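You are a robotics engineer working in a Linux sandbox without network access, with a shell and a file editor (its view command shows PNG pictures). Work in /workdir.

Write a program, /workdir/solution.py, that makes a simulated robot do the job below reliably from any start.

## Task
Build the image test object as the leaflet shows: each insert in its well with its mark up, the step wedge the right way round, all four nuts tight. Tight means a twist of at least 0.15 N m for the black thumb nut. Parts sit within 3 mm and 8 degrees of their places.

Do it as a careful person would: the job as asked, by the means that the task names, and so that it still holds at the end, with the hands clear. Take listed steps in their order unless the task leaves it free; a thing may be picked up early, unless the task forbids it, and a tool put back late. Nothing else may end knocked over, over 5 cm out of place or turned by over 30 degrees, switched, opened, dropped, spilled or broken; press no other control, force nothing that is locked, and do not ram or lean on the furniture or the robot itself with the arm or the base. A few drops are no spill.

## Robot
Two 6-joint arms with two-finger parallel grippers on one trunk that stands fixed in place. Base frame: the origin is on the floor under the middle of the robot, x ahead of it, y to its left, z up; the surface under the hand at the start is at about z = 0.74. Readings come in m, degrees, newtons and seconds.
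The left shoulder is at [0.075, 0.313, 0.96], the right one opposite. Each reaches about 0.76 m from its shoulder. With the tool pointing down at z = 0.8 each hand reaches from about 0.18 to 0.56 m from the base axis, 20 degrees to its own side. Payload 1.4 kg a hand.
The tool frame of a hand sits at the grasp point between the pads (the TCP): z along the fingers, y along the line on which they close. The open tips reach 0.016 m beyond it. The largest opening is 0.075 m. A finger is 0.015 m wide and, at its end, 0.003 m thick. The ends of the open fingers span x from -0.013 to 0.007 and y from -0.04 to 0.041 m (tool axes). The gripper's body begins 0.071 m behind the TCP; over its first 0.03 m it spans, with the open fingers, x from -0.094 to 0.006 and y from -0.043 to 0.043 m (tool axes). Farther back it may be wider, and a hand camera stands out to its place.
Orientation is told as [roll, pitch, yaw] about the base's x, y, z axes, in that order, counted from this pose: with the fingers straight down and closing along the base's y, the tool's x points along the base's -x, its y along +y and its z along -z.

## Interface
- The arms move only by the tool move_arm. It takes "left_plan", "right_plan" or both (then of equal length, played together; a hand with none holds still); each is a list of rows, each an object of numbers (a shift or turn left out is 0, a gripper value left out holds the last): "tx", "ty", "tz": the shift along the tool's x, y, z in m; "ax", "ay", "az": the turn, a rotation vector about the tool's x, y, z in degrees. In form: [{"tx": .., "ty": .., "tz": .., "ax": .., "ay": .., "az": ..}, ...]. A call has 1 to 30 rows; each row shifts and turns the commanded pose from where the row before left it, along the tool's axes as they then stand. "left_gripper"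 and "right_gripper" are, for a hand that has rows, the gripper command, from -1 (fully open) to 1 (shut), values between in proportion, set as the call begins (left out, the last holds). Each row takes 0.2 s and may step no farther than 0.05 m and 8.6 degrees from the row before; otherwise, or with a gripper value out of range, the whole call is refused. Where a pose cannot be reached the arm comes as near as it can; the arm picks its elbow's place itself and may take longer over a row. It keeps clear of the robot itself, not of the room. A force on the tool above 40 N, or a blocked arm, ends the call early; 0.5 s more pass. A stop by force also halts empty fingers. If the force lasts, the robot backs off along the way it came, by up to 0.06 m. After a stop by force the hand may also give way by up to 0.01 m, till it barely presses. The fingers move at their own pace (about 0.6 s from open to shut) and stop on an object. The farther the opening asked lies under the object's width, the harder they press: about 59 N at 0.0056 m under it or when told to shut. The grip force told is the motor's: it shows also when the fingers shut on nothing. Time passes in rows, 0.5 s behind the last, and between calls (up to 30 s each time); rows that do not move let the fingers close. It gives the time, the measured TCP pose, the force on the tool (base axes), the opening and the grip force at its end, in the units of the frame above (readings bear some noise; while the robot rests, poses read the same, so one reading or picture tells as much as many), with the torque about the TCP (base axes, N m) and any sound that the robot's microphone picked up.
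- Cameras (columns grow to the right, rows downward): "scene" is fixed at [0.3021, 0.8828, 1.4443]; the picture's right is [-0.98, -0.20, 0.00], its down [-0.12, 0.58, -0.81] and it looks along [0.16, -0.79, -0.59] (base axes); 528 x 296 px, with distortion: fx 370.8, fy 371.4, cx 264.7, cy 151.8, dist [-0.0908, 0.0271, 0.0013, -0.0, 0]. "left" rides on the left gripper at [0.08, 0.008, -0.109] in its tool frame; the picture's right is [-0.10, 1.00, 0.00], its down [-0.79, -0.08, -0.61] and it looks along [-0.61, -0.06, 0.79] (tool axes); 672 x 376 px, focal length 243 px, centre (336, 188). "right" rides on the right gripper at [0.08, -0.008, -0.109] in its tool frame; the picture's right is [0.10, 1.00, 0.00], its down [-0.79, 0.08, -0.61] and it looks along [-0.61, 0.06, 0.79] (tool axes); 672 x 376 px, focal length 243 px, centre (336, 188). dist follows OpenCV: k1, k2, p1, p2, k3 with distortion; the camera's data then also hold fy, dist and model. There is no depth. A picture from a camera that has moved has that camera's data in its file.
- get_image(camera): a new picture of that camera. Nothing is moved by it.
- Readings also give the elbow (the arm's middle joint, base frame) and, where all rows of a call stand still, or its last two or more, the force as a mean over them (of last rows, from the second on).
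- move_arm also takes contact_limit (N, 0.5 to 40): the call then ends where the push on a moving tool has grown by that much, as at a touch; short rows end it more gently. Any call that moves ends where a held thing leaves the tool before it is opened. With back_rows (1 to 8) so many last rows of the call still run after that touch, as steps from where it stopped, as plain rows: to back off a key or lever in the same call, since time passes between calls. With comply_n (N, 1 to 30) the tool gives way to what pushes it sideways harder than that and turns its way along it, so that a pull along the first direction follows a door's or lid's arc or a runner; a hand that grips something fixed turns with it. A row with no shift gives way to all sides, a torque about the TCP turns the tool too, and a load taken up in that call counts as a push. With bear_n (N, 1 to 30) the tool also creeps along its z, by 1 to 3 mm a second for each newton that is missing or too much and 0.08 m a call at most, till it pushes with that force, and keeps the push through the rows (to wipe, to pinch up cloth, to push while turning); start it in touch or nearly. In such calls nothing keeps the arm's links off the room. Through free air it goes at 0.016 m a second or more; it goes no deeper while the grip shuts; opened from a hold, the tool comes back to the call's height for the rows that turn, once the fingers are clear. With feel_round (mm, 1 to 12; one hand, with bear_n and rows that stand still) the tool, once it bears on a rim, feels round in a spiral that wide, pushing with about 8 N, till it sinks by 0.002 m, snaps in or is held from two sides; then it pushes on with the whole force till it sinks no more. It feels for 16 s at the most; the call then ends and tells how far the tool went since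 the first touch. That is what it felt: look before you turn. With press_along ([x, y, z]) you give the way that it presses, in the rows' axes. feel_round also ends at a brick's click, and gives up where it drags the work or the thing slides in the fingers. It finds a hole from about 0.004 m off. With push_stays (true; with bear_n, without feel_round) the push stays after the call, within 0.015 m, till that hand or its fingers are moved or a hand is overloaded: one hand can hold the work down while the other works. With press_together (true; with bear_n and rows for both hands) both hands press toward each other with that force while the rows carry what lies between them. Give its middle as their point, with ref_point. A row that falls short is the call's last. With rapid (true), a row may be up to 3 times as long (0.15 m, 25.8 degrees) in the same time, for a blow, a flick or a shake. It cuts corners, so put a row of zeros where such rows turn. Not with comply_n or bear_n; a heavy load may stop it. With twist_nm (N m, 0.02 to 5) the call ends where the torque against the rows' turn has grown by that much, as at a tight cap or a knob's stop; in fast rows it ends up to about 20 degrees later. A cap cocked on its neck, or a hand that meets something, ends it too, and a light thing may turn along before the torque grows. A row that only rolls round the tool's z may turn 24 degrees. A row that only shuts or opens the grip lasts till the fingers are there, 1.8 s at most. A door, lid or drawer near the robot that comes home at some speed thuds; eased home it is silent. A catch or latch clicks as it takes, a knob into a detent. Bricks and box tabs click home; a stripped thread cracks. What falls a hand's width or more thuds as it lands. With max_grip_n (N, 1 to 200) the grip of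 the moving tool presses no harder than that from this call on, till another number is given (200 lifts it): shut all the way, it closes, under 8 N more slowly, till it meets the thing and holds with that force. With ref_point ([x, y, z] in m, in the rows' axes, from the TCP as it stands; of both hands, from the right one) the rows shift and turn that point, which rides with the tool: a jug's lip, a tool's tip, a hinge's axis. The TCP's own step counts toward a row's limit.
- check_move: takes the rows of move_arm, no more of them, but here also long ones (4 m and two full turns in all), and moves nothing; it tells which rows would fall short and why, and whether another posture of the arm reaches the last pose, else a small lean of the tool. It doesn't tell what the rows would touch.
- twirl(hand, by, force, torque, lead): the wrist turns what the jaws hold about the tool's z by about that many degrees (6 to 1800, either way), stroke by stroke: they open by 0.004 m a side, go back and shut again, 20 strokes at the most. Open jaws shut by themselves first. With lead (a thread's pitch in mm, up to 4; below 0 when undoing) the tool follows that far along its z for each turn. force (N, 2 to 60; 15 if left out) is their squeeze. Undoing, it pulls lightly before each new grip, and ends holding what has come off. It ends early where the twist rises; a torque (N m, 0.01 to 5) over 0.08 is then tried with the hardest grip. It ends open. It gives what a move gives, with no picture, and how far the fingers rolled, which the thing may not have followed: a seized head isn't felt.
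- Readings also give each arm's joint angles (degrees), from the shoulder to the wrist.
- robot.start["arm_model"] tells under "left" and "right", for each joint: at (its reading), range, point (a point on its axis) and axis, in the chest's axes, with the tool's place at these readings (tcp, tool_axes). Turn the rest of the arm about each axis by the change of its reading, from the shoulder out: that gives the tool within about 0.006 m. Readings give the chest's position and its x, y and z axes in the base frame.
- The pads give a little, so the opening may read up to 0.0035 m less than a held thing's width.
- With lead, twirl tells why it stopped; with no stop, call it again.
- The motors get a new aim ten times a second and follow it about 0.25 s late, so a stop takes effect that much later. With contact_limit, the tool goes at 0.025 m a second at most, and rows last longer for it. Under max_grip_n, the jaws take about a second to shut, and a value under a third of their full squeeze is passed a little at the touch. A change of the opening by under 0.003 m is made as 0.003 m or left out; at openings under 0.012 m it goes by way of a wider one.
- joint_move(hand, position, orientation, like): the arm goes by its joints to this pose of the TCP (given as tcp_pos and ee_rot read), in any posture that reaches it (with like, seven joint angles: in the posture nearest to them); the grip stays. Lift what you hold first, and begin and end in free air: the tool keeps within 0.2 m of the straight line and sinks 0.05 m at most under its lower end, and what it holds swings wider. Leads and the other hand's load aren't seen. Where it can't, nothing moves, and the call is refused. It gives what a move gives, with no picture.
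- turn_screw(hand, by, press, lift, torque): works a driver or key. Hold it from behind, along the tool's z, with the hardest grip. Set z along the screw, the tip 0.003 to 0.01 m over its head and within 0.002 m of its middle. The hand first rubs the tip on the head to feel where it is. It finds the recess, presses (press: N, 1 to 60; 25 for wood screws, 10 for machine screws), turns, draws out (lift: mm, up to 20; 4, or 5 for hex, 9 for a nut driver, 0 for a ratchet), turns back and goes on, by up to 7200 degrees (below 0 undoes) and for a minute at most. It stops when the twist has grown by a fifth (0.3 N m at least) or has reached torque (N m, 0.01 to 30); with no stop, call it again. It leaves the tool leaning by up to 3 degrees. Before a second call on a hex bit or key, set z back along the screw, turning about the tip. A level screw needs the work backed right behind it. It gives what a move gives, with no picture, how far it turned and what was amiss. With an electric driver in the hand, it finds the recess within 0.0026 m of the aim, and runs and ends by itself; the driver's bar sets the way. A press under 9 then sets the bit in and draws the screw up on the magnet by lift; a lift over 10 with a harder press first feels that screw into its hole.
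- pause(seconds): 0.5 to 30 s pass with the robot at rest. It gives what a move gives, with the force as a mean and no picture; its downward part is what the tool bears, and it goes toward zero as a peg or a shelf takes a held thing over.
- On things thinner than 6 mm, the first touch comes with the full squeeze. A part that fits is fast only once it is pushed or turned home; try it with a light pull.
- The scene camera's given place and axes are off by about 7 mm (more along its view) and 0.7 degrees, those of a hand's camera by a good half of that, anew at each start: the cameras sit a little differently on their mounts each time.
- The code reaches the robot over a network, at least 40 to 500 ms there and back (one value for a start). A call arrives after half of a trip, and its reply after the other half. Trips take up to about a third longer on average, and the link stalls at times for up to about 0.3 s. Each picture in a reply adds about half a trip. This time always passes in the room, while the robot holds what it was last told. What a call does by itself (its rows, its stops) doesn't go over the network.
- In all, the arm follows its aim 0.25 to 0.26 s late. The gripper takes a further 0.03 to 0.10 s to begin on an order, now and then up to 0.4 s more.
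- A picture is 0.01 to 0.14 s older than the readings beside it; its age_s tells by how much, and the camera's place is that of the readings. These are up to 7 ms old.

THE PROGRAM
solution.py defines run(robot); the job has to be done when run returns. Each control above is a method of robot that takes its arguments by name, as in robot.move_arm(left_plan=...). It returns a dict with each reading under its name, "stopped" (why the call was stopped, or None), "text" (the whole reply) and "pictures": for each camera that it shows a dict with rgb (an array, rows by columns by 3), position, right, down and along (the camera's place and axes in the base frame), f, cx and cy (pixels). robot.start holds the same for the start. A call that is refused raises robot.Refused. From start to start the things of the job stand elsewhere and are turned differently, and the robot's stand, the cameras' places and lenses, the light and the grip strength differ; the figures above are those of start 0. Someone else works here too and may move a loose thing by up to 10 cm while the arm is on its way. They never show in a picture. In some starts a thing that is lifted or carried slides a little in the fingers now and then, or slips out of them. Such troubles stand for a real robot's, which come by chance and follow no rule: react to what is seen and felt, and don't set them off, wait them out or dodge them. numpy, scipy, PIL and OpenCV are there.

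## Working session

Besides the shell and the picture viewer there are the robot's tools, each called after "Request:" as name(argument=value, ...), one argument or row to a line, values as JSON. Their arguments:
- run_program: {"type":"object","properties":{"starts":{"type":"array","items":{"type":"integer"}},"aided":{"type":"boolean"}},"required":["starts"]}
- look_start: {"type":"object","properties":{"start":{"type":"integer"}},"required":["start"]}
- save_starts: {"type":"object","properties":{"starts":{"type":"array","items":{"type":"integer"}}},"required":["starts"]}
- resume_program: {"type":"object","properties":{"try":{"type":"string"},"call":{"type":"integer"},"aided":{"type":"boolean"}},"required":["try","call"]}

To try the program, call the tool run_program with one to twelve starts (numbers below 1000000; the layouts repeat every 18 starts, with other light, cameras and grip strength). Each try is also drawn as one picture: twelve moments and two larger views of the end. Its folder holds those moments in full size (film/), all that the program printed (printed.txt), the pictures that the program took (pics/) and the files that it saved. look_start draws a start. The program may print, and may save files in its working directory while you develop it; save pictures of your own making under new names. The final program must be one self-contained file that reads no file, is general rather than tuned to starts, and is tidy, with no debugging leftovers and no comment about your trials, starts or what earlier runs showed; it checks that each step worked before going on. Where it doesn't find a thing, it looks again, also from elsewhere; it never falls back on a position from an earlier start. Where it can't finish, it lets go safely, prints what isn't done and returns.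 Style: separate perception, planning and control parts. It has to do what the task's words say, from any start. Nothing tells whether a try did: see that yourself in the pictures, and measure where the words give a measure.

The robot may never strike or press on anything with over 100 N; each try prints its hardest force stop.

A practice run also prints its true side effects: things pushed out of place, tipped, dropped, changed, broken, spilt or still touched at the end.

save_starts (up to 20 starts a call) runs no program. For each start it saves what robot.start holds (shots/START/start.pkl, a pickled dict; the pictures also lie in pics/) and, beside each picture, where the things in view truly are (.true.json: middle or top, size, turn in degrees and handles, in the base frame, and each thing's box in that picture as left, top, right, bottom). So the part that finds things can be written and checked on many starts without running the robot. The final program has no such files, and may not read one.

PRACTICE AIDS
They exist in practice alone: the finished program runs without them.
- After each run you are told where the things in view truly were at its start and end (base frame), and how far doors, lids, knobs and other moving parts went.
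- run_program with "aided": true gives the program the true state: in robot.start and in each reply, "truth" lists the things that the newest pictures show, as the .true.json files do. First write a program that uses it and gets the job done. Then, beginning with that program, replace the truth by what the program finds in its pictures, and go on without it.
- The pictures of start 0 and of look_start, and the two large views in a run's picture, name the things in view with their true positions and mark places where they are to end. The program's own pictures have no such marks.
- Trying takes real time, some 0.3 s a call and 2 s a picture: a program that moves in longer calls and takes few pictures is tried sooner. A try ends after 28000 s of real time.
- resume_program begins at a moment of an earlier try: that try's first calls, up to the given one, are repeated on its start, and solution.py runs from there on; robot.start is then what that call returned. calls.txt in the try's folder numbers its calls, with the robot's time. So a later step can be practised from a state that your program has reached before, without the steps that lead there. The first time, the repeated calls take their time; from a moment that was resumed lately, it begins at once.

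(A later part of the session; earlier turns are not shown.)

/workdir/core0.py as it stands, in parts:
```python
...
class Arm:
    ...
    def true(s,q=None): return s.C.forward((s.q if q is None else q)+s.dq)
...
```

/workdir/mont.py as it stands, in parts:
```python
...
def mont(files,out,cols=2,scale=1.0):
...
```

```bash
cd /workdir && ls && cat src/a_geom.py
```

```text
__pycache__
core0.py
dev.py
kin.py
mont.py
pics
runs
shots
solution.py
src
start0
tmp
vis.py
import math

import cv2
import numpy as np
from scipy.optimize import least_squares

# ----------------------------------------------------------------------------
# Geometry and kinematics (metres, degrees, 4x4 poses)
# ----------------------------------------------------------------------------

UP = np.array([0.0, 0.0, 1.0])
TOOL_DOWN = np.diag([-1.0, 1.0, -1.0])
JOINTS = [0, 1, 3, 4, 5, 6]


def turn(vector):
    """Rotation matrix of a rotation vector in degrees."""
    return cv2.Rodrigues(np.radians(np.asarray(vector, float)))[0]


def turn_of(matrix):
    """Rotation vector, in degrees, of a rotation matrix."""
    skew = 0.5 * np.array([matrix[2, 1] - matrix[1, 2], matrix[0, 2] - matrix[2, 0],
                           matrix[1, 0] - matrix[0, 1]])
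    sine, cosine = np.linalg.norm(skew), 0.5 * (np.trace(matrix) - 1)
    if cosine < -0.9:
        return np.degrees(cv2.Rodrigues(np.ascontiguousarray(matrix))[0].ravel())
    return np.degrees(skew * (math.atan2(sine, cosine) / sine if sine > 1e-9 else 1.0))


def pose(position=(0, 0, 0), rotation=None):
    out = np.eye(4)
    out[:3, 3] = position
    if rotation is not None:
        out[:3, :3] = rotation
    return out


def flat_pose(x, y, z, yaw):
    return pose((x, y, z), turn((0, 0, yaw)))


def tool_pose(position, yaw=0.0, tilt=0.0):
    """Fingers down, camera looking along yaw, finger tips swung forward by tilt."""
    return pose(position, turn((0, 0, yaw)) @ turn((0, -tilt, 0)) @ TOOL_DOWN)


def inverse(frame):
    return pose(-frame[:3, :3].T @ frame[:3, 3], frame[:3, :3].T)


def apply(frame, points):
    return np.asarray(points, float) @ frame[:3, :3].T + frame[:3, 3]


def shifted(frame, shift):
    return pose(frame[:3, 3] + shift, frame[:3, :3])


def nudged(frame, step):
    """The frame shifted by step[:3] and turned about its own origin by step[3:]."""
    return pose(frame[:3, 3] + step[:3], turn(step[3:6]) @ frame[:3, :3])


def difference(goal, frame):
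    """The step that nudges frame onto goal."""
    return np.r_[goal[:3, 3] - frame[:3, 3], turn_of(goal[:3, :3] @ frame[:3, :3].T)]


def yaw_of(frame):
    return math.degrees(math.atan2(frame[1, 0], frame[0, 0]))


def bearing(vector):
    return math.degrees(math.atan2(vector[1], vector[0]))


def heading(yaw):
    return np.array([math.cos(math.radians(yaw)), math.sin(math.radians(yaw)), 0.0])


def wrap(angle, period=360.0):
    return (angle + period / 2) % period - period / 2


def unit(vector):
    return vector / np.maximum(np.linalg.norm(vector, axis=-1, keepdims=True), 1e-12)


def orthonormal(matrix):
    left, _, right = np.linalg.svd(matrix)
    return left @ right


class Chain:
    """The arm as its motors read it."""

    def __init__(self, start, hand):
        model = start["arm_model"][hand]
        chest = pose(start["chest position"], orthonormal(np.array(start["chest axes"]).T))
        self.zero = np.array(model["at"])[JOINTS]
        self.limits = np.array(model["range"])[JOINTS]
        self.points = apply(chest, np.array(model["point"])[JOINTS])
        self.axes = unit(np.array(model["axis"])[JOINTS]) @ chest[:3, :3].T
        self.tool = chest @ pose(model["tcp"], orthonormal(np.array(model["tool_axes"]).T))
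        self.twists = np.zeros((6, 4, 4))
        for twist, axis, point in zip(self.twists, self.axes, self.points):
            twist[:3, :3] = np.cross(np.eye(3), axis)
            twist[:3, 3] = np.cross(point, axis)
        self.twists2 = self.twists @ self.twists

    def links(self, joints):
        angles = np.radians(joints - self.zero)[:, None, None]
        frames = np.eye(4) + np.sin(angles) * self.twists + (1 - np.cos(angles)) * self.twists2
        for i in range(1, 6):
            frames[i] = frames[i - 1] @ frames[i]
        return frames

    def forward(self, joints):
        return self.links(joints)[5] @ self.tool

    def jacobian(self, joints):
        """Tool pose and its shift (m) and turn (degrees) for a degree of each joint."""
        frames = self.links(joints)
        tool = frames[5] @ self.tool
        axes = np.einsum("ijk,ik->ij", frames[:, :3, :3], self.axes)
        points = np.einsum("ijk,ik->ij", frames[:, :3, :3], self.points) + frames[:, :3, 3]
        return tool, np.vstack([np.radians(np.cross(axes, tool[:3, 3] - points).T), axes.T])

    def solve(self, goal, seed):
        """Joint angles for a tool pose, near the seed; None where there are none."""
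        weights = np.array([200.0, 200, 200, 1, 1, 1])
        joints = np.array(seed, float)
        for _ in range(40):
            tool, jacobian = self.jacobian(joints)
            error = difference(goal, tool) * weights
            if np.abs(error).max() < 1e-3:
                return joints
            jacobian = jacobian * weights[:, None]
            step = np.linalg.solve(jacobian.T @ jacobian + 1e-4 * np.eye(6), jacobian.T @ error)
            joints += step * min(1.0, 20 / np.abs(step).max())
            joints[2] = max(joints[2], 15.0)
        return None
```

```bash
cd /workdir && cat src/b_edges.py && cat core0.py && cat solution.py
```

```text
from a_geom import *
# ----------------------------------------------------------------------------
# Perception: pictures, and fitting known shapes to their edges
# ----------------------------------------------------------------------------

GAMMA = 2.2


class View:
    """A picture in linear light, with the pose of its camera."""

    def __init__(self, picture, camera, gains=(1, 1, 1)):
        linear = (picture["rgb"].astype(np.float32) / 255) ** GAMMA * np.float32(gains)
        self.image = cv2.GaussianBlur(linear, (0, 0), 0.7)
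        self.camera = camera
        self.focal = picture["f"]
        self.centre = np.array([picture["cx"], picture["cy"]]) - 0.5
        self.hidden = np.zeros(linear.shape[:2], np.uint8)

    @property
    def eye(self):
        return self.camera[:3, 3]

    def project(self, points):
        local = (points - self.eye) @ self.camera[:3, :3]
        return local[..., :2] / np.maximum(local[..., 2:], 1e-3) * self.focal + self.centre

    def rays(self, pixels):
        flat = (np.asarray(pixels, float) - self.centre) / self.focal
        return np.concatenate([flat, np.ones(flat.shape[:-1] + (1,))], -1) @ self.camera[:3, :3].T

    def on_level(self, pixels, height):
        rays = self.rays(pixels)
        return self.eye + rays * ((height - self.eye[2]) / np.minimum(rays[..., 2:], -1e-3))

    def outline_mask(self, solids, margin=0):
        """Pixels covered by convex solids, each given by its corners."""
        mask = np.zeros_like(self.hidden)
        for corners in solids:
            corners = corners[(corners - self.eye) @ self.camera[:3, 2] > 0.02]
            if len(corners) > 2:
                hull = cv2.convexHull(np.round(self.project(corners)).astype(np.int32))
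                cv2.fillConvexPoly(mask, hull, 1)
        return cv2.dilate(mask, np.ones((2 * margin + 1,) * 2, np.uint8))


def sample(image, pixels, outside=np.nan):
    grid = pixels.reshape(-1, pixels.shape[-2], 2).astype(np.float32)
    values = cv2.remap(image, grid, None, cv2.INTER_LINEAR, borderMode=cv2.BORDER_CONSTANT,
                       borderValue=(outside,) * 4)
    return values.reshape(pixels.shape[:-1] + image.shape[2:])


def edges(points, along, outward, colour):
    """Rows of edge points: place, direction, outward side, and the colour that drops outward.

    A colour of zeros stands for a change of any kind.
    """
    return np.hstack(np.broadcast_arrays(np.atleast_2d(points), along, outward, colour))


def spokes(count):
    angles = (np.arange(count) + 0.5) * 2 * math.pi / count
    return np.c_[np.cos(angles), np.sin(angles), np.zeros(count)]


def circle_edges(centre, radius, colour, count=32):
    out = spokes(count)
    return edges(np.array(centre) + radius * out, np.cross(UP, out), out, colour)


def line_edges(start, end, outward, colour, spacing=0.003):
    start, end = np.array(start, float), np.array(end, float)
    count = max(1, round(np.linalg.norm(end - start) / spacing))
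    steps = (np.arange(count)[:, None] + 0.5) / count
    return edges(start + steps * (end - start), unit(end - start), outward, colour)


def rectangle_edges(centre, half_x, half_y, colour, spacing=0.004):
    rows = []
    for sign in (1, -1):
        for out, along in (((sign * half_x, 0, 0), (0, half_y - 0.002, 0)),
                           ((0, sign * half_y, 0), (half_x - 0.002, 0, 0))):
            middle = np.add(centre, out)
            rows.append(line_edges(middle - along, middle + along, unit(np.array(out)), colour,
                                   spacing))
    return np.vstack(rows)


def cylinder_edges(eye, radius, bottom, top, colour, centre=(0, 0), count=40):
    """The outline of an upright cylinder as seen from eye."""
    centre = np.array([centre[0], centre[1], 0.0])
    toward = (eye - centre) * (1, 1, 0)
    distance = max(np.linalg.norm(toward), 1e-6)
    facing = spokes(count) @ toward > radius
    lower = circle_edges(centre + bottom * UP, radius, colour, count)
    upper = circle_edges(centre + top * UP, radius, colour, count)
    rows = [lower[facing] if eye[2] > bottom else lower[~facing],
            upper[~facing] if eye[2] > top else upper[facing]]
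    if distance > 1.2 * radius:
        for sign in (1, -1):
            out = heading(bearing(toward) + sign * math.degrees(math.acos(radius / distance)))
            side = centre + radius * out
            rows.append(line_edges(side + bottom * UP, side + top * UP, out, colour, 0.002))
    return np.vstack(rows)


class EdgeMatch:
    """Where the edges of a shape at a given pose are found in one view."""

    def __init__(self, view, shape, frame, reach, hidden=None):
        rows = shape(apply(inverse(frame), view.eye))
        points = apply(frame, rows[:, :3])
        pixels = view.project(points)
        hidden = view.hidden if hidden is None else hidden
        keep = sample(hidden, pixels[None], 1)[0] == 0
        keep &= (points - view.eye) @ view.camera[:3, 2] > 0.03
        self.view, self.share = view, keep.mean()
        rows, points, pixels = rows[keep], points[keep], pixels[keep]
        self.local, self.normals, self.found = rows[:, :3], pixels, pixels
        self.strength = np.zeros(len(rows))
        if not len(rows):
            return
        along = view.project(points + 1e-4 * rows[:, 3:6] @ frame[:3, :3].T) - pixels
        out = view.project(points + 1e-4 * rows[:, 6:9] @ frame[:3, :3].T) - pixels
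        normals = unit(along[:, ::-1] * (1, -1))
        normals *= np.where((normals * out).sum(1) < 0, -1, 1)[:, None]
        offsets = np.arange(-reach - 1, reach + 1.01, 0.5)
        profiles = sample(view.image, pixels[:, None] + offsets[:, None] * normals[:, None])
        drops = np.nan_to_num(profiles[:, :-2] - profiles[:, 2:])
        colours = rows[:, 9:12]
        drops = np.where(colours.any(1)[:, None], np.einsum("nsc,nc->ns", drops, colours),
                         np.linalg.norm(drops, axis=2) / math.sqrt(3))
        offsets = offsets[1:-1]
        best = 1 + np.argmax((drops * np.exp(-0.5 * (offsets / reach) ** 2))[:, 1:-1], 1)
        index = np.arange(len(rows))
        before, peak, after = (drops[index, best + k] for k in (-1, 0, 1))
        bend = np.minimum(before - 2 * peak + after, -1e-9)
        shift = offsets[best] + np.clip(0.25 * (before - after) / bend, -0.5, 0.5)
        level = np.nan_to_num(profiles[index, best + 1].mean(1), nan=1.0)
        valid = (peak >= before) & (peak >= after) & np.isfinite(profiles).all((1, 2))
        self.strength = np.where(valid, peak / (level + 0.01), 0)
        self.normals, self.found = normals, pixels + shift[:, None] * normals

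    def misses(self, frame):
        """Distances in pixels from the found edges, and their slopes for a nudge of the frame."""
        view = self.view
        points = apply(frame, self.local)
        local = (points - view.eye) @ view.camera[:3, :3]
        flat = local[:, :2] / local[:, 2:]
        misses = ((flat * view.focal + view.centre - self.found) * self.normals).sum(1)
        slope = np.c_[self.normals, -(self.normals * flat).sum(1)] * view.focal / local[:, 2:]
        slope = slope @ view.camera[:3, :3].T
        return misses, np.c_[slope, np.radians(np.cross(points - frame[:3, 3], slope))]


class Fit:
    """The pose of a shape that best explains its edges in some views.

    spread holds the standard deviations of the guess (three shifts, three turns), in the axes
    of `axes`. support counts the edge points that agree with the result, and quality is their
    share of all that should show.
    """

    def __init__(self, views, shape, guess, spread, reaches=(6, 4, 2.5, 2), start=None,
                 hidden=None, axes=np.eye(3), faint=0.04):
        basis = np.kron(np.eye(2), axes)
        prior = basis @ np.diag(1 / np.square(spread)) @ basis.T
        self.pose = guess if start is None else start
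        masks = hidden or [None] * len(views)
        for reach in reaches:
            matches = [EdgeMatch(view, shape, self.pose, reach, mask)
                       for view, mask in zip(views, masks)]
            trust = np.clip(np.concatenate([m.strength for m in matches]) / faint - 0.5, 0, 1)
            for scale in (0.5 * reach, 0.3 * reach, 0.2 * reach, 0.2 * reach):
                misses, slopes = map(np.concatenate, zip(*(m.misses(self.pose) for m in matches)))
                weights = trust / (1 + (misses / scale) ** 2) / (0.3 + 0.1 * reach) ** 2
                self.information = slopes.T @ (slopes * weights[:, None]) + prior
                pull = prior @ difference(guess, self.pose) - slopes.T @ (weights * misses)
                self.pose = nudged(self.pose, np.linalg.solve(self.information, pull))
        self.matches, self.misses = matches, misses
        self.agree = trust * (np.abs(misses) < 0.8)
        self.support = self.agree.sum()
        self.quality = self.support / max(len(misses), 1)
        self.deviation = np.sqrt(np.diag(np.linalg.inv(self.information)))
# quick experimental core
import sys,pickle; sys.path[:0]=['/workdir','/workdir/src','/workdir/tmp']
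from a_geom import *
import vis, fit1
np.set_printoptions(precision=2,suppress=True,linewidth=200)
TOP=0.756
class Arm:
    def __init__(s,robot,h):
        s.r=robot; s.h=h; s.C=Chain(robot.start,h); s.read(robot.start); s.cmd=s.reading.copy(); s.qc=s.q.copy()
        pic=robot.start['pictures'][h]
        s.mount0=inverse(s.reading)@pose(pic['position'],orthonormal(np.array([pic['right'],pic['down'],pic['along']]).T))
        s.mount=s.mount0.copy(); s.dq=np.zeros(6); s.obs=[]; s.base=s.C.points[0]; s.log=[]; s.side=1 if h=='left' else -1
    def read(s,d):
        s.d=d; h=s.h; r,p,y=d[h+'_ee_rot']
        s.reading=pose(d[h+'_tcp_pos'],turn((0,0,y))@turn((0,p,0))@turn((r,0,0))@TOOL_DOWN)
        q=np.array(d[h+'_joint angles'])[JOINTS]; T,J=s.C.jacobian(q); w=np.array([1e3]*3+[1]*3)
        A=np.vstack([J*w[:,None],np.eye(6)]); s.q=q+np.linalg.lstsq(A,np.r_[difference(s.reading,T)*w,np.zeros(6)],rcond=None)[0]
        s.w=d[h+'_grip_width']; s.F=np.array(d[h+'_contact_force']); return d
    def true(s,q=None): return s.C.forward((s.q if q is None else q)+s.dq)
    def az(s,p): return bearing(np.array(p)[:2]-s.base[:2])
    def ik(s,T,seed=None):
        if seed is None:
            az=s.az(T[:3,3]); seed=np.array([-s.side*az,45,65,60,90,s.side*wrap(bearing(-T[:3,0])-az)*1.0])
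        q=s.C.solve(T,seed+s.dq)
        if q is None: return None
        q=q-s.dq
        if (q<s.C.limits[:,0]+1).any() or (q>s.C.limits[:,1]-1).any() or q[2]<18: return None
        return q
    def play(s,qs,grip=None,**kw):
        rows=[];cm=s.cmd
        for q in qs:
            T=s.C.forward(q); D=inverse(cm)@T; a=turn_of(D[:3,:3]); cm=T
            rows.append(dict(zip(('tx','ty','tz','ax','ay','az'),map(float,np.r_[D[:3,3],a]))))
        while rows:
            k={s.h+'_plan':rows[:30]}; rows=rows[30:]
            if grip is not None: k[s.h+'_gripper']=float(grip)
            s.read(s.r.move_arm(**k,**kw))
            if s.d['stopped'] or 'out of reach' in s.d['text']:
                print('STOP',s.d['stopped'],[l for l in s.d['text'].split('\n') if 'reach' in l]); s.cmd=s.reading.copy(); s.qc=s.q.copy(); return False
        s.cmd=cm; s.qc=np.array(qs[-1]); return True
    def jpath(s,q,q0=None,step=0.035,ang=7):
        q0=s.qc if q0 is None else q0; n=max(1,int(np.abs(q-q0).max()/12))
        while True:
            qs=[q0+(q-q0)*(i+1)/n for i in range(n)]; Ts=[s.C.forward(x) for x in [q0]+qs]
            d=np.array([difference(a,b) for a,b in zip(Ts[1:],Ts)])
            if np.linalg.norm(d[:,:3],axis=1).max()<=step and np.linalg.norm(d[:,3:],axis=1).max()<=ang: return qs
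            n+=1
    def lpath(s,T,q0=None,step=0.02,ang=6):
        q=s.qc if q0 is None else q0; T0=s.true(q); d=difference(T,T0)
        n=max(1,int(np.ceil(max(np.linalg.norm(d[:3])/step,np.linalg.norm(d[3:])/ang)))); qs=[]
        for i in range(n):
            q=s.ik(nudged(T0,d*(i+1)/n),q); assert q is not None,'unreachable'; qs.append(q)
        return qs
    def goq(s,q,**kw): return s.play(s.jpath(np.array(q,float)),**kw)
    def go(s,T,**kw):
        q=s.ik(T); assert q is not None,('unreachable',T[:3,3]); return s.goq(q,**kw)
    def line(s,T,step=0.02,ang=6,**kw): return s.play(s.lpath(T,step=step,ang=ang),**kw)
    def grip(s,w,**kw): return s.play([s.qc],grip=np.clip(1-2*w/0.075,-1,1),**kw)
    def look(s,tag=''):
        d=s.r.get_image(camera=s.h); pic=d['pictures'][s.h]; s.truth=d.get('truth'); cam=vis.Cam(pic); T=s.true()@s.mount; cam.c=T[:3,3]; cam.R=T[:3,:3]
        s.log.append(dict(tag=tag,h=s.h,q=s.q,qc=s.qc,w=s.w,rgb=pic['rgb'],cam=T,tool=s.true(),truth=s.truth,d=s.d)); return cam
    def see_plate(s,P,coarse=True,tag='plate',keep=True):
        cam=s.look(tag); x,y,a,sc=P[0,3],P[1,3],yaw_of(P),1
        if coarse: v,a,x,y,sc=fit1.locate(cam,P[:3,3],yaw_of(P))
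        Rz=turn((0,0,a)); cam.c=Rz.T@(cam.c-[x,y,TOP])/sc; cam.R=Rz.T@cam.R
        sel,e,n,rr=fit1.fit(cam,fit1.G); T=pose(cam.c,cam.R); good=(abs(rr)<0.5).sum()
        if good>120 and keep: s.obs.append((s.q,T,s.epoch))
        if good<=120: print('poor fit',good)
        s.log[-1]['pnp']=T; return T
    epoch=0
    def calibrate(s):
        eps=sorted({e for _,_,e in s.obs}); P0={}
        for q,T,e in s.obs: W=s.true(q)@s.mount@inverse(T); P0[e]=np.array([W[0,3],W[1,3],yaw_of(W)])
        def un(x): return x[:6],nudged(s.mount0,x[6:12]*np.array([1e-3]*3+[1]*3)),{e:flat_pose(P0[e][0]+x[12+3*i]*1e-3,P0[e][1]+x[13+3*i]*1e-3,TOP,P0[e][2]+x[14+3*i]) for i,e in enumerate(eps)}
        def res(x):
            dq,m,P=un(x); mi=inverse(m)
            return np.r_[np.concatenate([difference(P[e]@T@mi,s.C.forward(q+dq))*np.array([1e3]*3+[6]*3) for q,T,e in s.obs]),x[:6]/[.3,1,1,3,3,1],x[6:12]/[2.5,2.5,2.5,.5,.5,.5]]
        r=least_squares(res,np.zeros(12+3*len(eps)),loss='soft_l1',f_scale=2); s.dq,s.mount,P=un(r.x); s.plate=P[eps[-1]]
        print(s.h,'cal',r.x[:12],'rms',r.fun[:-12].reshape(-1,6).std(0),'plate',s.plate[:3,3]*1e3,round(yaw_of(s.plate),2))
    def view_pose(s,c,yaw,tilt,h):
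        T=tool_pose((0,0,0),yaw,tilt); look=T[:3,:3]@[-0.33,0,0.94]; cam=c-look*(h/-look[2])
        return shifted(T,cam-T[:3,:3]@s.mount[:3,3])
    def selfcal(s,P):
        az=s.az(P[:3,3])
        for dy,t,h in [(0,15,.2),(-50,15,.2),(-85,5,.19),(-30,25,.16),(30,5,.22),(85,5,.19),(50,20,.18),(0,28,.2)]:
            q=s.ik(s.view_pose(P[:3,3],az+dy,t,h))
            if q is None: continue
            s.goq(q); s.see_plate(P)
        s.calibrate()
    def park(s): s.goq([-20,15,90,70,90,0])
    def show(s,tag=''): print(tag,'t',s.d['clock'],'true',s.true()[:3,3]*1e3,'cmd-true',difference(s.true(s.qc),s.true())*np.array([1e3]*3+[1]*3),'F',s.F,'T',s.d[s.h+'_wrist_torque'],'w',s.w,s.d[s.h+'_gripper_force'],s.d['stopped'])
def truth(T,name): return [t for t in T if name in t['name']]
def plate_truth(T):
    t=truth(T,'pink')[0]; return flat_pose(*t['centre'][:2],TOP,t['yaw'])
def save(*arms): pickle.dump([l for a in arms for l in a.log],open('log.pkl','wb'))
import sys; sys.path.insert(0,'/workdir')
from core0 import *
BAND=np.array([0.6,1.0,0.8,0.7,0.7,0.6])
def run(robot):
    L,R=Arm(robot,'left'),Arm(robot,'right')
    try:
        R.park(); P=plate_truth(robot.start['truth']); R.selfcal(P); R.park(); L.selfcal(P)
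        R.go(tool_pose((0.35,-0.02,1.04),75,70))
        for y,g in [(0,0.075),(-15,0.0),(-100,0.03),(-100,0)]:
            L.go(tool_pose((0.38,0.09,0.965),y,0)); L.grip(g); R.look('grip'); R.log[-1]['other']=L.true()
        R.park(); L.grip(0); P=L.plate
        w=apply(P,[-0.016,0,0]); yaw=L.az(w); T=tool_pose(w,yaw,15); T=shifted(T,-0.016*T[:3,2])
        L.go(shifted(T,[0,0,.05])); L.line(shifted(T,[0,0,.01]),step=0.01); L.show(); L.look('pin')
        L.line(shifted(T,[0,0,-.016]),step=0.005); L.show(); L.look('pin')
        d=np.r_[np.array([0.31,-0.02])-P[:2,3],0]
        for k in range(1,5):
            L.line(shifted(T,[0,0,-.016]+d*k/4),step=0.008); L.show('drag'); L.look('pin'); print(truth(L.truth,'pink')[0]['centre'],truth(L.truth,'pink')[0]['yaw'],truth(L.truth,'pink')[0]['tilt'])
        L.line(L.true()); L.line(shifted(L.true(),[0,0,.08])); L.grip(0.022); L.look()
        L.epoch=1; L.selfcal(plate_truth(L.truth)); P=L.plate
        T0=tool_pose(apply(P,[0,0,0.036]),-45,10); rng=np.random.default_rng(1)
        L.go(shifted(T0,[0,0,.03]))
        for mode in ('plain','dither1','dither2','approach'):
          for k in range(6):
            T=shifted(T0,rng.uniform(-.002,.002,3)*(k>0)); q=L.ik(T)
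            if mode=='plain': L.play([q,q])
            elif mode=='dither1': L.play([q+BAND*1.6*(1-i/14)*(-1)**i for i in range(15)])
            elif mode=='dither2': L.play([q+BAND*1.3*(1-i/20)*(-1)**(i//2) for i in range(21)])
            else:
                qa=L.ik(shifted(T,[0,0,0.018])); qa=qa+[1.2,0,0,0,1.5,1.2]; L.play([qa,qa,qa]+[qa+(q-qa)*f for f in (.3,.55,.75,.88,.96,1)])
            c=L.see_plate(P,coarse=False,keep=False); tr=P@c@inverse(L.mount)
            print(mode,'true-goal',difference(tr,T)[:3]*1e3,difference(tr,T)[3:],'true-model',difference(tr,L.true())[:3]*1e3,'qc-q',q-L.q)
    finally: save(L,R)
```

View /workdir/start0/pics/000_scene.png

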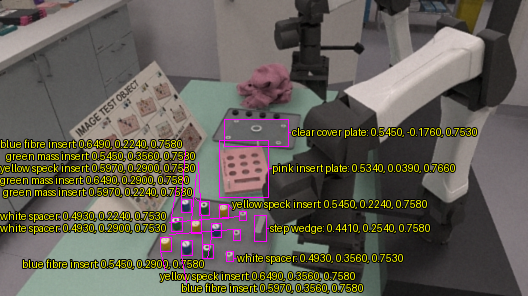

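```bash
cd /workdir && ls runs runs/006_start3 runs/007_start3 && cat mont.py && cat tmp/ov.py && cat tmp/fit1.py && python3 -c "
import json
t=json.load(open('shots/3/'+[f for f in __import__('os').listdir('shots/3') if 'true' in f][0])) if 0 else None
" ; ls shots/3 shots/3/pics
```

```text
runs:
002_start1
003_start0
004_start0
005_start3
006_start3
007_start3

runs/006_start3:
calls.txt
film
film.png
log.pkl
pics
printed.txt
solution.py

runs/007_start3:
calls.txt
film
film.png
log.pkl
pics
printed.txt
solution.py
import sys,cv2,numpy as np
def mont(files,out,cols=2,scale=1.0):
    ims=[]
    for f in files:
        im=cv2.imread(f) if isinstance(f,str) else f.copy()
        im=cv2.resize(im,None,fx=scale,fy=scale,interpolation=cv2.INTER_CUBIC if scale>1 else cv2.INTER_AREA)
        if isinstance(f,str): cv2.putText(im,f.split('/')[-1][:-4],(3,14),0,0.5,(0,255,255),1)
        ims.append(im)
    h=max(i.shape[0] for i in ims); w=max(i.shape[1] for i in ims)
    ims=[cv2.copyMakeBorder(i,0,h-i.shape[0],0,w-i.shape[1],0) for i in ims]
    while len(ims)%cols: ims.append(np.zeros_like(ims[0]))
    cv2.imwrite(out,np.vstack([np.hstack(ims[i:i+cols]) for i in range(0,len(ims),cols)]))
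if __name__=='__main__':
    mont(sys.argv[4:],sys.argv[1],int(sys.argv[2]),float(sys.argv[3]))
import sys; sys.path[:0]=['/workdir','/workdir/src']
import pickle,cv2,numpy as np
from a_geom import *
from mont import mont
def proj(T,X): Y=apply(inverse(T),X); return Y[...,:2]/Y[...,2:]*243.3+[335.5,187.5]
def back(T,uv,z):
    r=np.c_[(np.atleast_2d(uv)-[335.5,187.5])/243.3,np.ones(len(np.atleast_2d(uv)))]@T[:3,:3].T; return T[:3,3]+r*((z-T[2,3])/r[:,2:])
def crop(rgb,c,hw,hh,sc,gamma=1):
    M=np.array([[sc,0,-(c[0]-hw)*sc],[0,sc,-(c[1]-hh)*sc]],float)
    im=cv2.warpAffine(np.ascontiguousarray(rgb[...,::-1]),M,(int(2*hw*sc),int(2*hh*sc)),flags=cv2.INTER_CUBIC)
    return (255*(im/255)**gamma).astype('u1'),M
def draw(im,M,uv,col=(0,0,255),closed=False,dots=False):
    p=(np.atleast_2d(uv)@M[:,:2].T+M[:,2])
    if dots:
        for x in p:
            if np.isfinite(x).all() and abs(x).max()<1e4: cv2.circle(im,tuple((x*16).astype(int)),16,col,-1,cv2.LINE_AA,4)
    else: cv2.polylines(im,[(p*16).astype('i4')],closed,col,1,cv2.LINE_AA,4)
def ring(c,r,n=48):
    a=np.arange(n)*2*np.pi/n; return np.array(c)+r*np.c_[np.cos(a),np.sin(a),0*a]
import sys; sys.path.insert(0,'/workdir')
import pickle
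from vis import *
from mont import mont
from scipy.optimize import least_squares
G=dict(x0=-0.016,px=0.038,py=0.038,r=0.01127,sx=0.0593,shx=0.0086,shy=0.03663,hx=0.10017,hy=0.06768)
def template(res=0.002):
    X,Y=np.meshgrid(np.arange(-0.13,0.1301,res),np.arange(-0.13,0.1301,res))
    t=np.where((abs(X)<0.1)&(abs(Y)<0.0675),1.,np.where((abs(X)<0.11)&(abs(Y)<0.0775),-1,0))
    for i in range(3):
        for j in range(3): t[np.hypot(X-G['x0']-(i-1)*.038,Y-(j-1)*.038)<0.012]=-3
    t[(abs(X-.06)<.009)&(abs(Y)<.037)]=-3
    return t.astype('f4')
def locate(cam,c,yaw,z=0.756):
    im=cv2.GaussianBlur(cam.img,(0,0),0.8); pk=np.log((im[...,0]+5)/(im[...,1]+5))
    res=0.002; X,Y=np.meshgrid(np.arange(-0.2,0.2001,res),np.arange(-0.2,0.2001,res))
    uv=cam.proj(np.dstack([X+c[0],Y+c[1],0*X+z])); m=samp(pk,uv); R=samp(im[...,0].copy(),uv)
    thr=np.nanpercentile(m,92); r0=np.nanmedian(R[m>thr-0.08])
    m=np.nan_to_num(np.where(np.isnan(m)|(R<0.35*r0),0,np.where((m>thr-0.15)&(R>0.8*r0),1,-1))).astype('f4')
    best=None; T=template()
    for a in yaw+np.arange(-10,11,2):
      for sc in (0.9,0.95,1,1.05,1.1):
        Tr=cv2.warpAffine(T,cv2.getRotationMatrix2D((65,65),-a,sc),T.shape)
        s=cv2.matchTemplate(m,Tr,cv2.TM_CCORR)/sc; _,v,_,l=cv2.minMaxLoc(s)
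        if best is None or v>best[0]: best=(v,a,c[0]+(l[0]-35)*res,c[1]+(l[1]-35)*res,sc)
    return best
def fit(cam,G,ks=(10,7,5,3,2,2)):
    P,N=plate_edges(G); im=cv2.GaussianBlur(cam.img[...,0]-0.3*cam.img[...,1],(0,0),0.8)
    ok=cv2.erode((cv2.GaussianBlur(cam.img.max(2),(0,0),1)>55).astype('u1'),np.ones((7,7))).astype('f4')
    for k in ks:
        uv,n=normals2d(cam,P,N); e,w=find_edges(im,uv,n,k); sel=(w>3)&(samp(ok,uv[None],0)[0]>0.9)
        c0,R0_=cam.c,cam.R
        def res(x):
            cam.c=c0+x[:3]; cam.R=rot(x[3:])@R0_; return ((cam.proj(P[sel])-e[sel])*n[sel]).sum(1)
        r=least_squares(res,np.zeros(6),loss='cauchy',f_scale=0.15*k,x_scale=[1e-3]*3+[5e-3]*3); rr=res(r.x)
    return sel,e,n,rr
if __name__=='__main__':
    st,log=pickle.load(open(sys.argv[1],'rb'))
    pl=[t for t in st['truth'] if 'pink' in t['name']][0]; out=[]; ims=[]
    for h,cmd,d,pic in log:
        cam=Cam(pic['pictures'][h]); v,a,x,y,sc=locate(cam,pl['centre'],pl['yaw'])
        Rz=rot([0,0,np.radians(a)]); cr,Rr=cam.c,cam.R
        cam.c=Rz.T@(cam.c-[x,y,0.756])/sc; cam.R=Rz.T@cam.R
        sel,e,n,rr=fit(cam,G); out.append(dict(h=h,cmd=cmd,d=d,cr=cr,Rr=Rr,c=cam.c,R=cam.R,sel=sel,e=e,n=n,rr=rr))
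        print(h,sel.sum(),np.median(abs(rr)).round(2),(abs(rr)<0.5).mean().round(2),end=' | ')
    pickle.dump((pl,out),open(sys.argv[2],'wb'))
shots/3:
pics
start.pkl

shots/3/pics:
000_left.json
000_left.png
000_left.true.json
000_right.json
000_right.png
000_right.true.json
000_scene.json
000_scene.png
000_scene.true.json
```

```bash
cd /workdir && python3 -c "
import pickle,sys
from mont import mont
L=pickle.load(open('runs/006_start3/log.pkl','rb'))
print([(i,l['h'],l['tag']) for i,l in enumerate(L)])
ims=[l['rgb'][...,::-1].copy() for l in L if l['tag']=='tray']
print(len(ims))
mont(ims[:3]+ims[-3:],'tmp/m.png',2,1.2)
import json
for t in json.load(open('shots/3/pics/000_scene.true.json')): print(t)
" | cut -c1-400
```

```text
[(0, 'left', 'plate'), (1, 'left', 'plate'), (2, 'left', 'plate'), (3, 'left', 'plate'), (4, 'left', 'plate'), (5, 'left', 'plate'), (6, 'left', 'plate'), (7, 'left', 'tray'), (8, 'left', 'tray'), (9, 'left', 'tray'), (10, 'left', 'tray'), (11, 'left', 'tray'), (12, 'left', 'tray'), (13, 'left', 'tray'), (14, 'left', 'stud'), (15, 'left', 'stud'), (16, 'left', 'stud'), (17, 'left', 'stud'), (18, '
10
time_s
things
```

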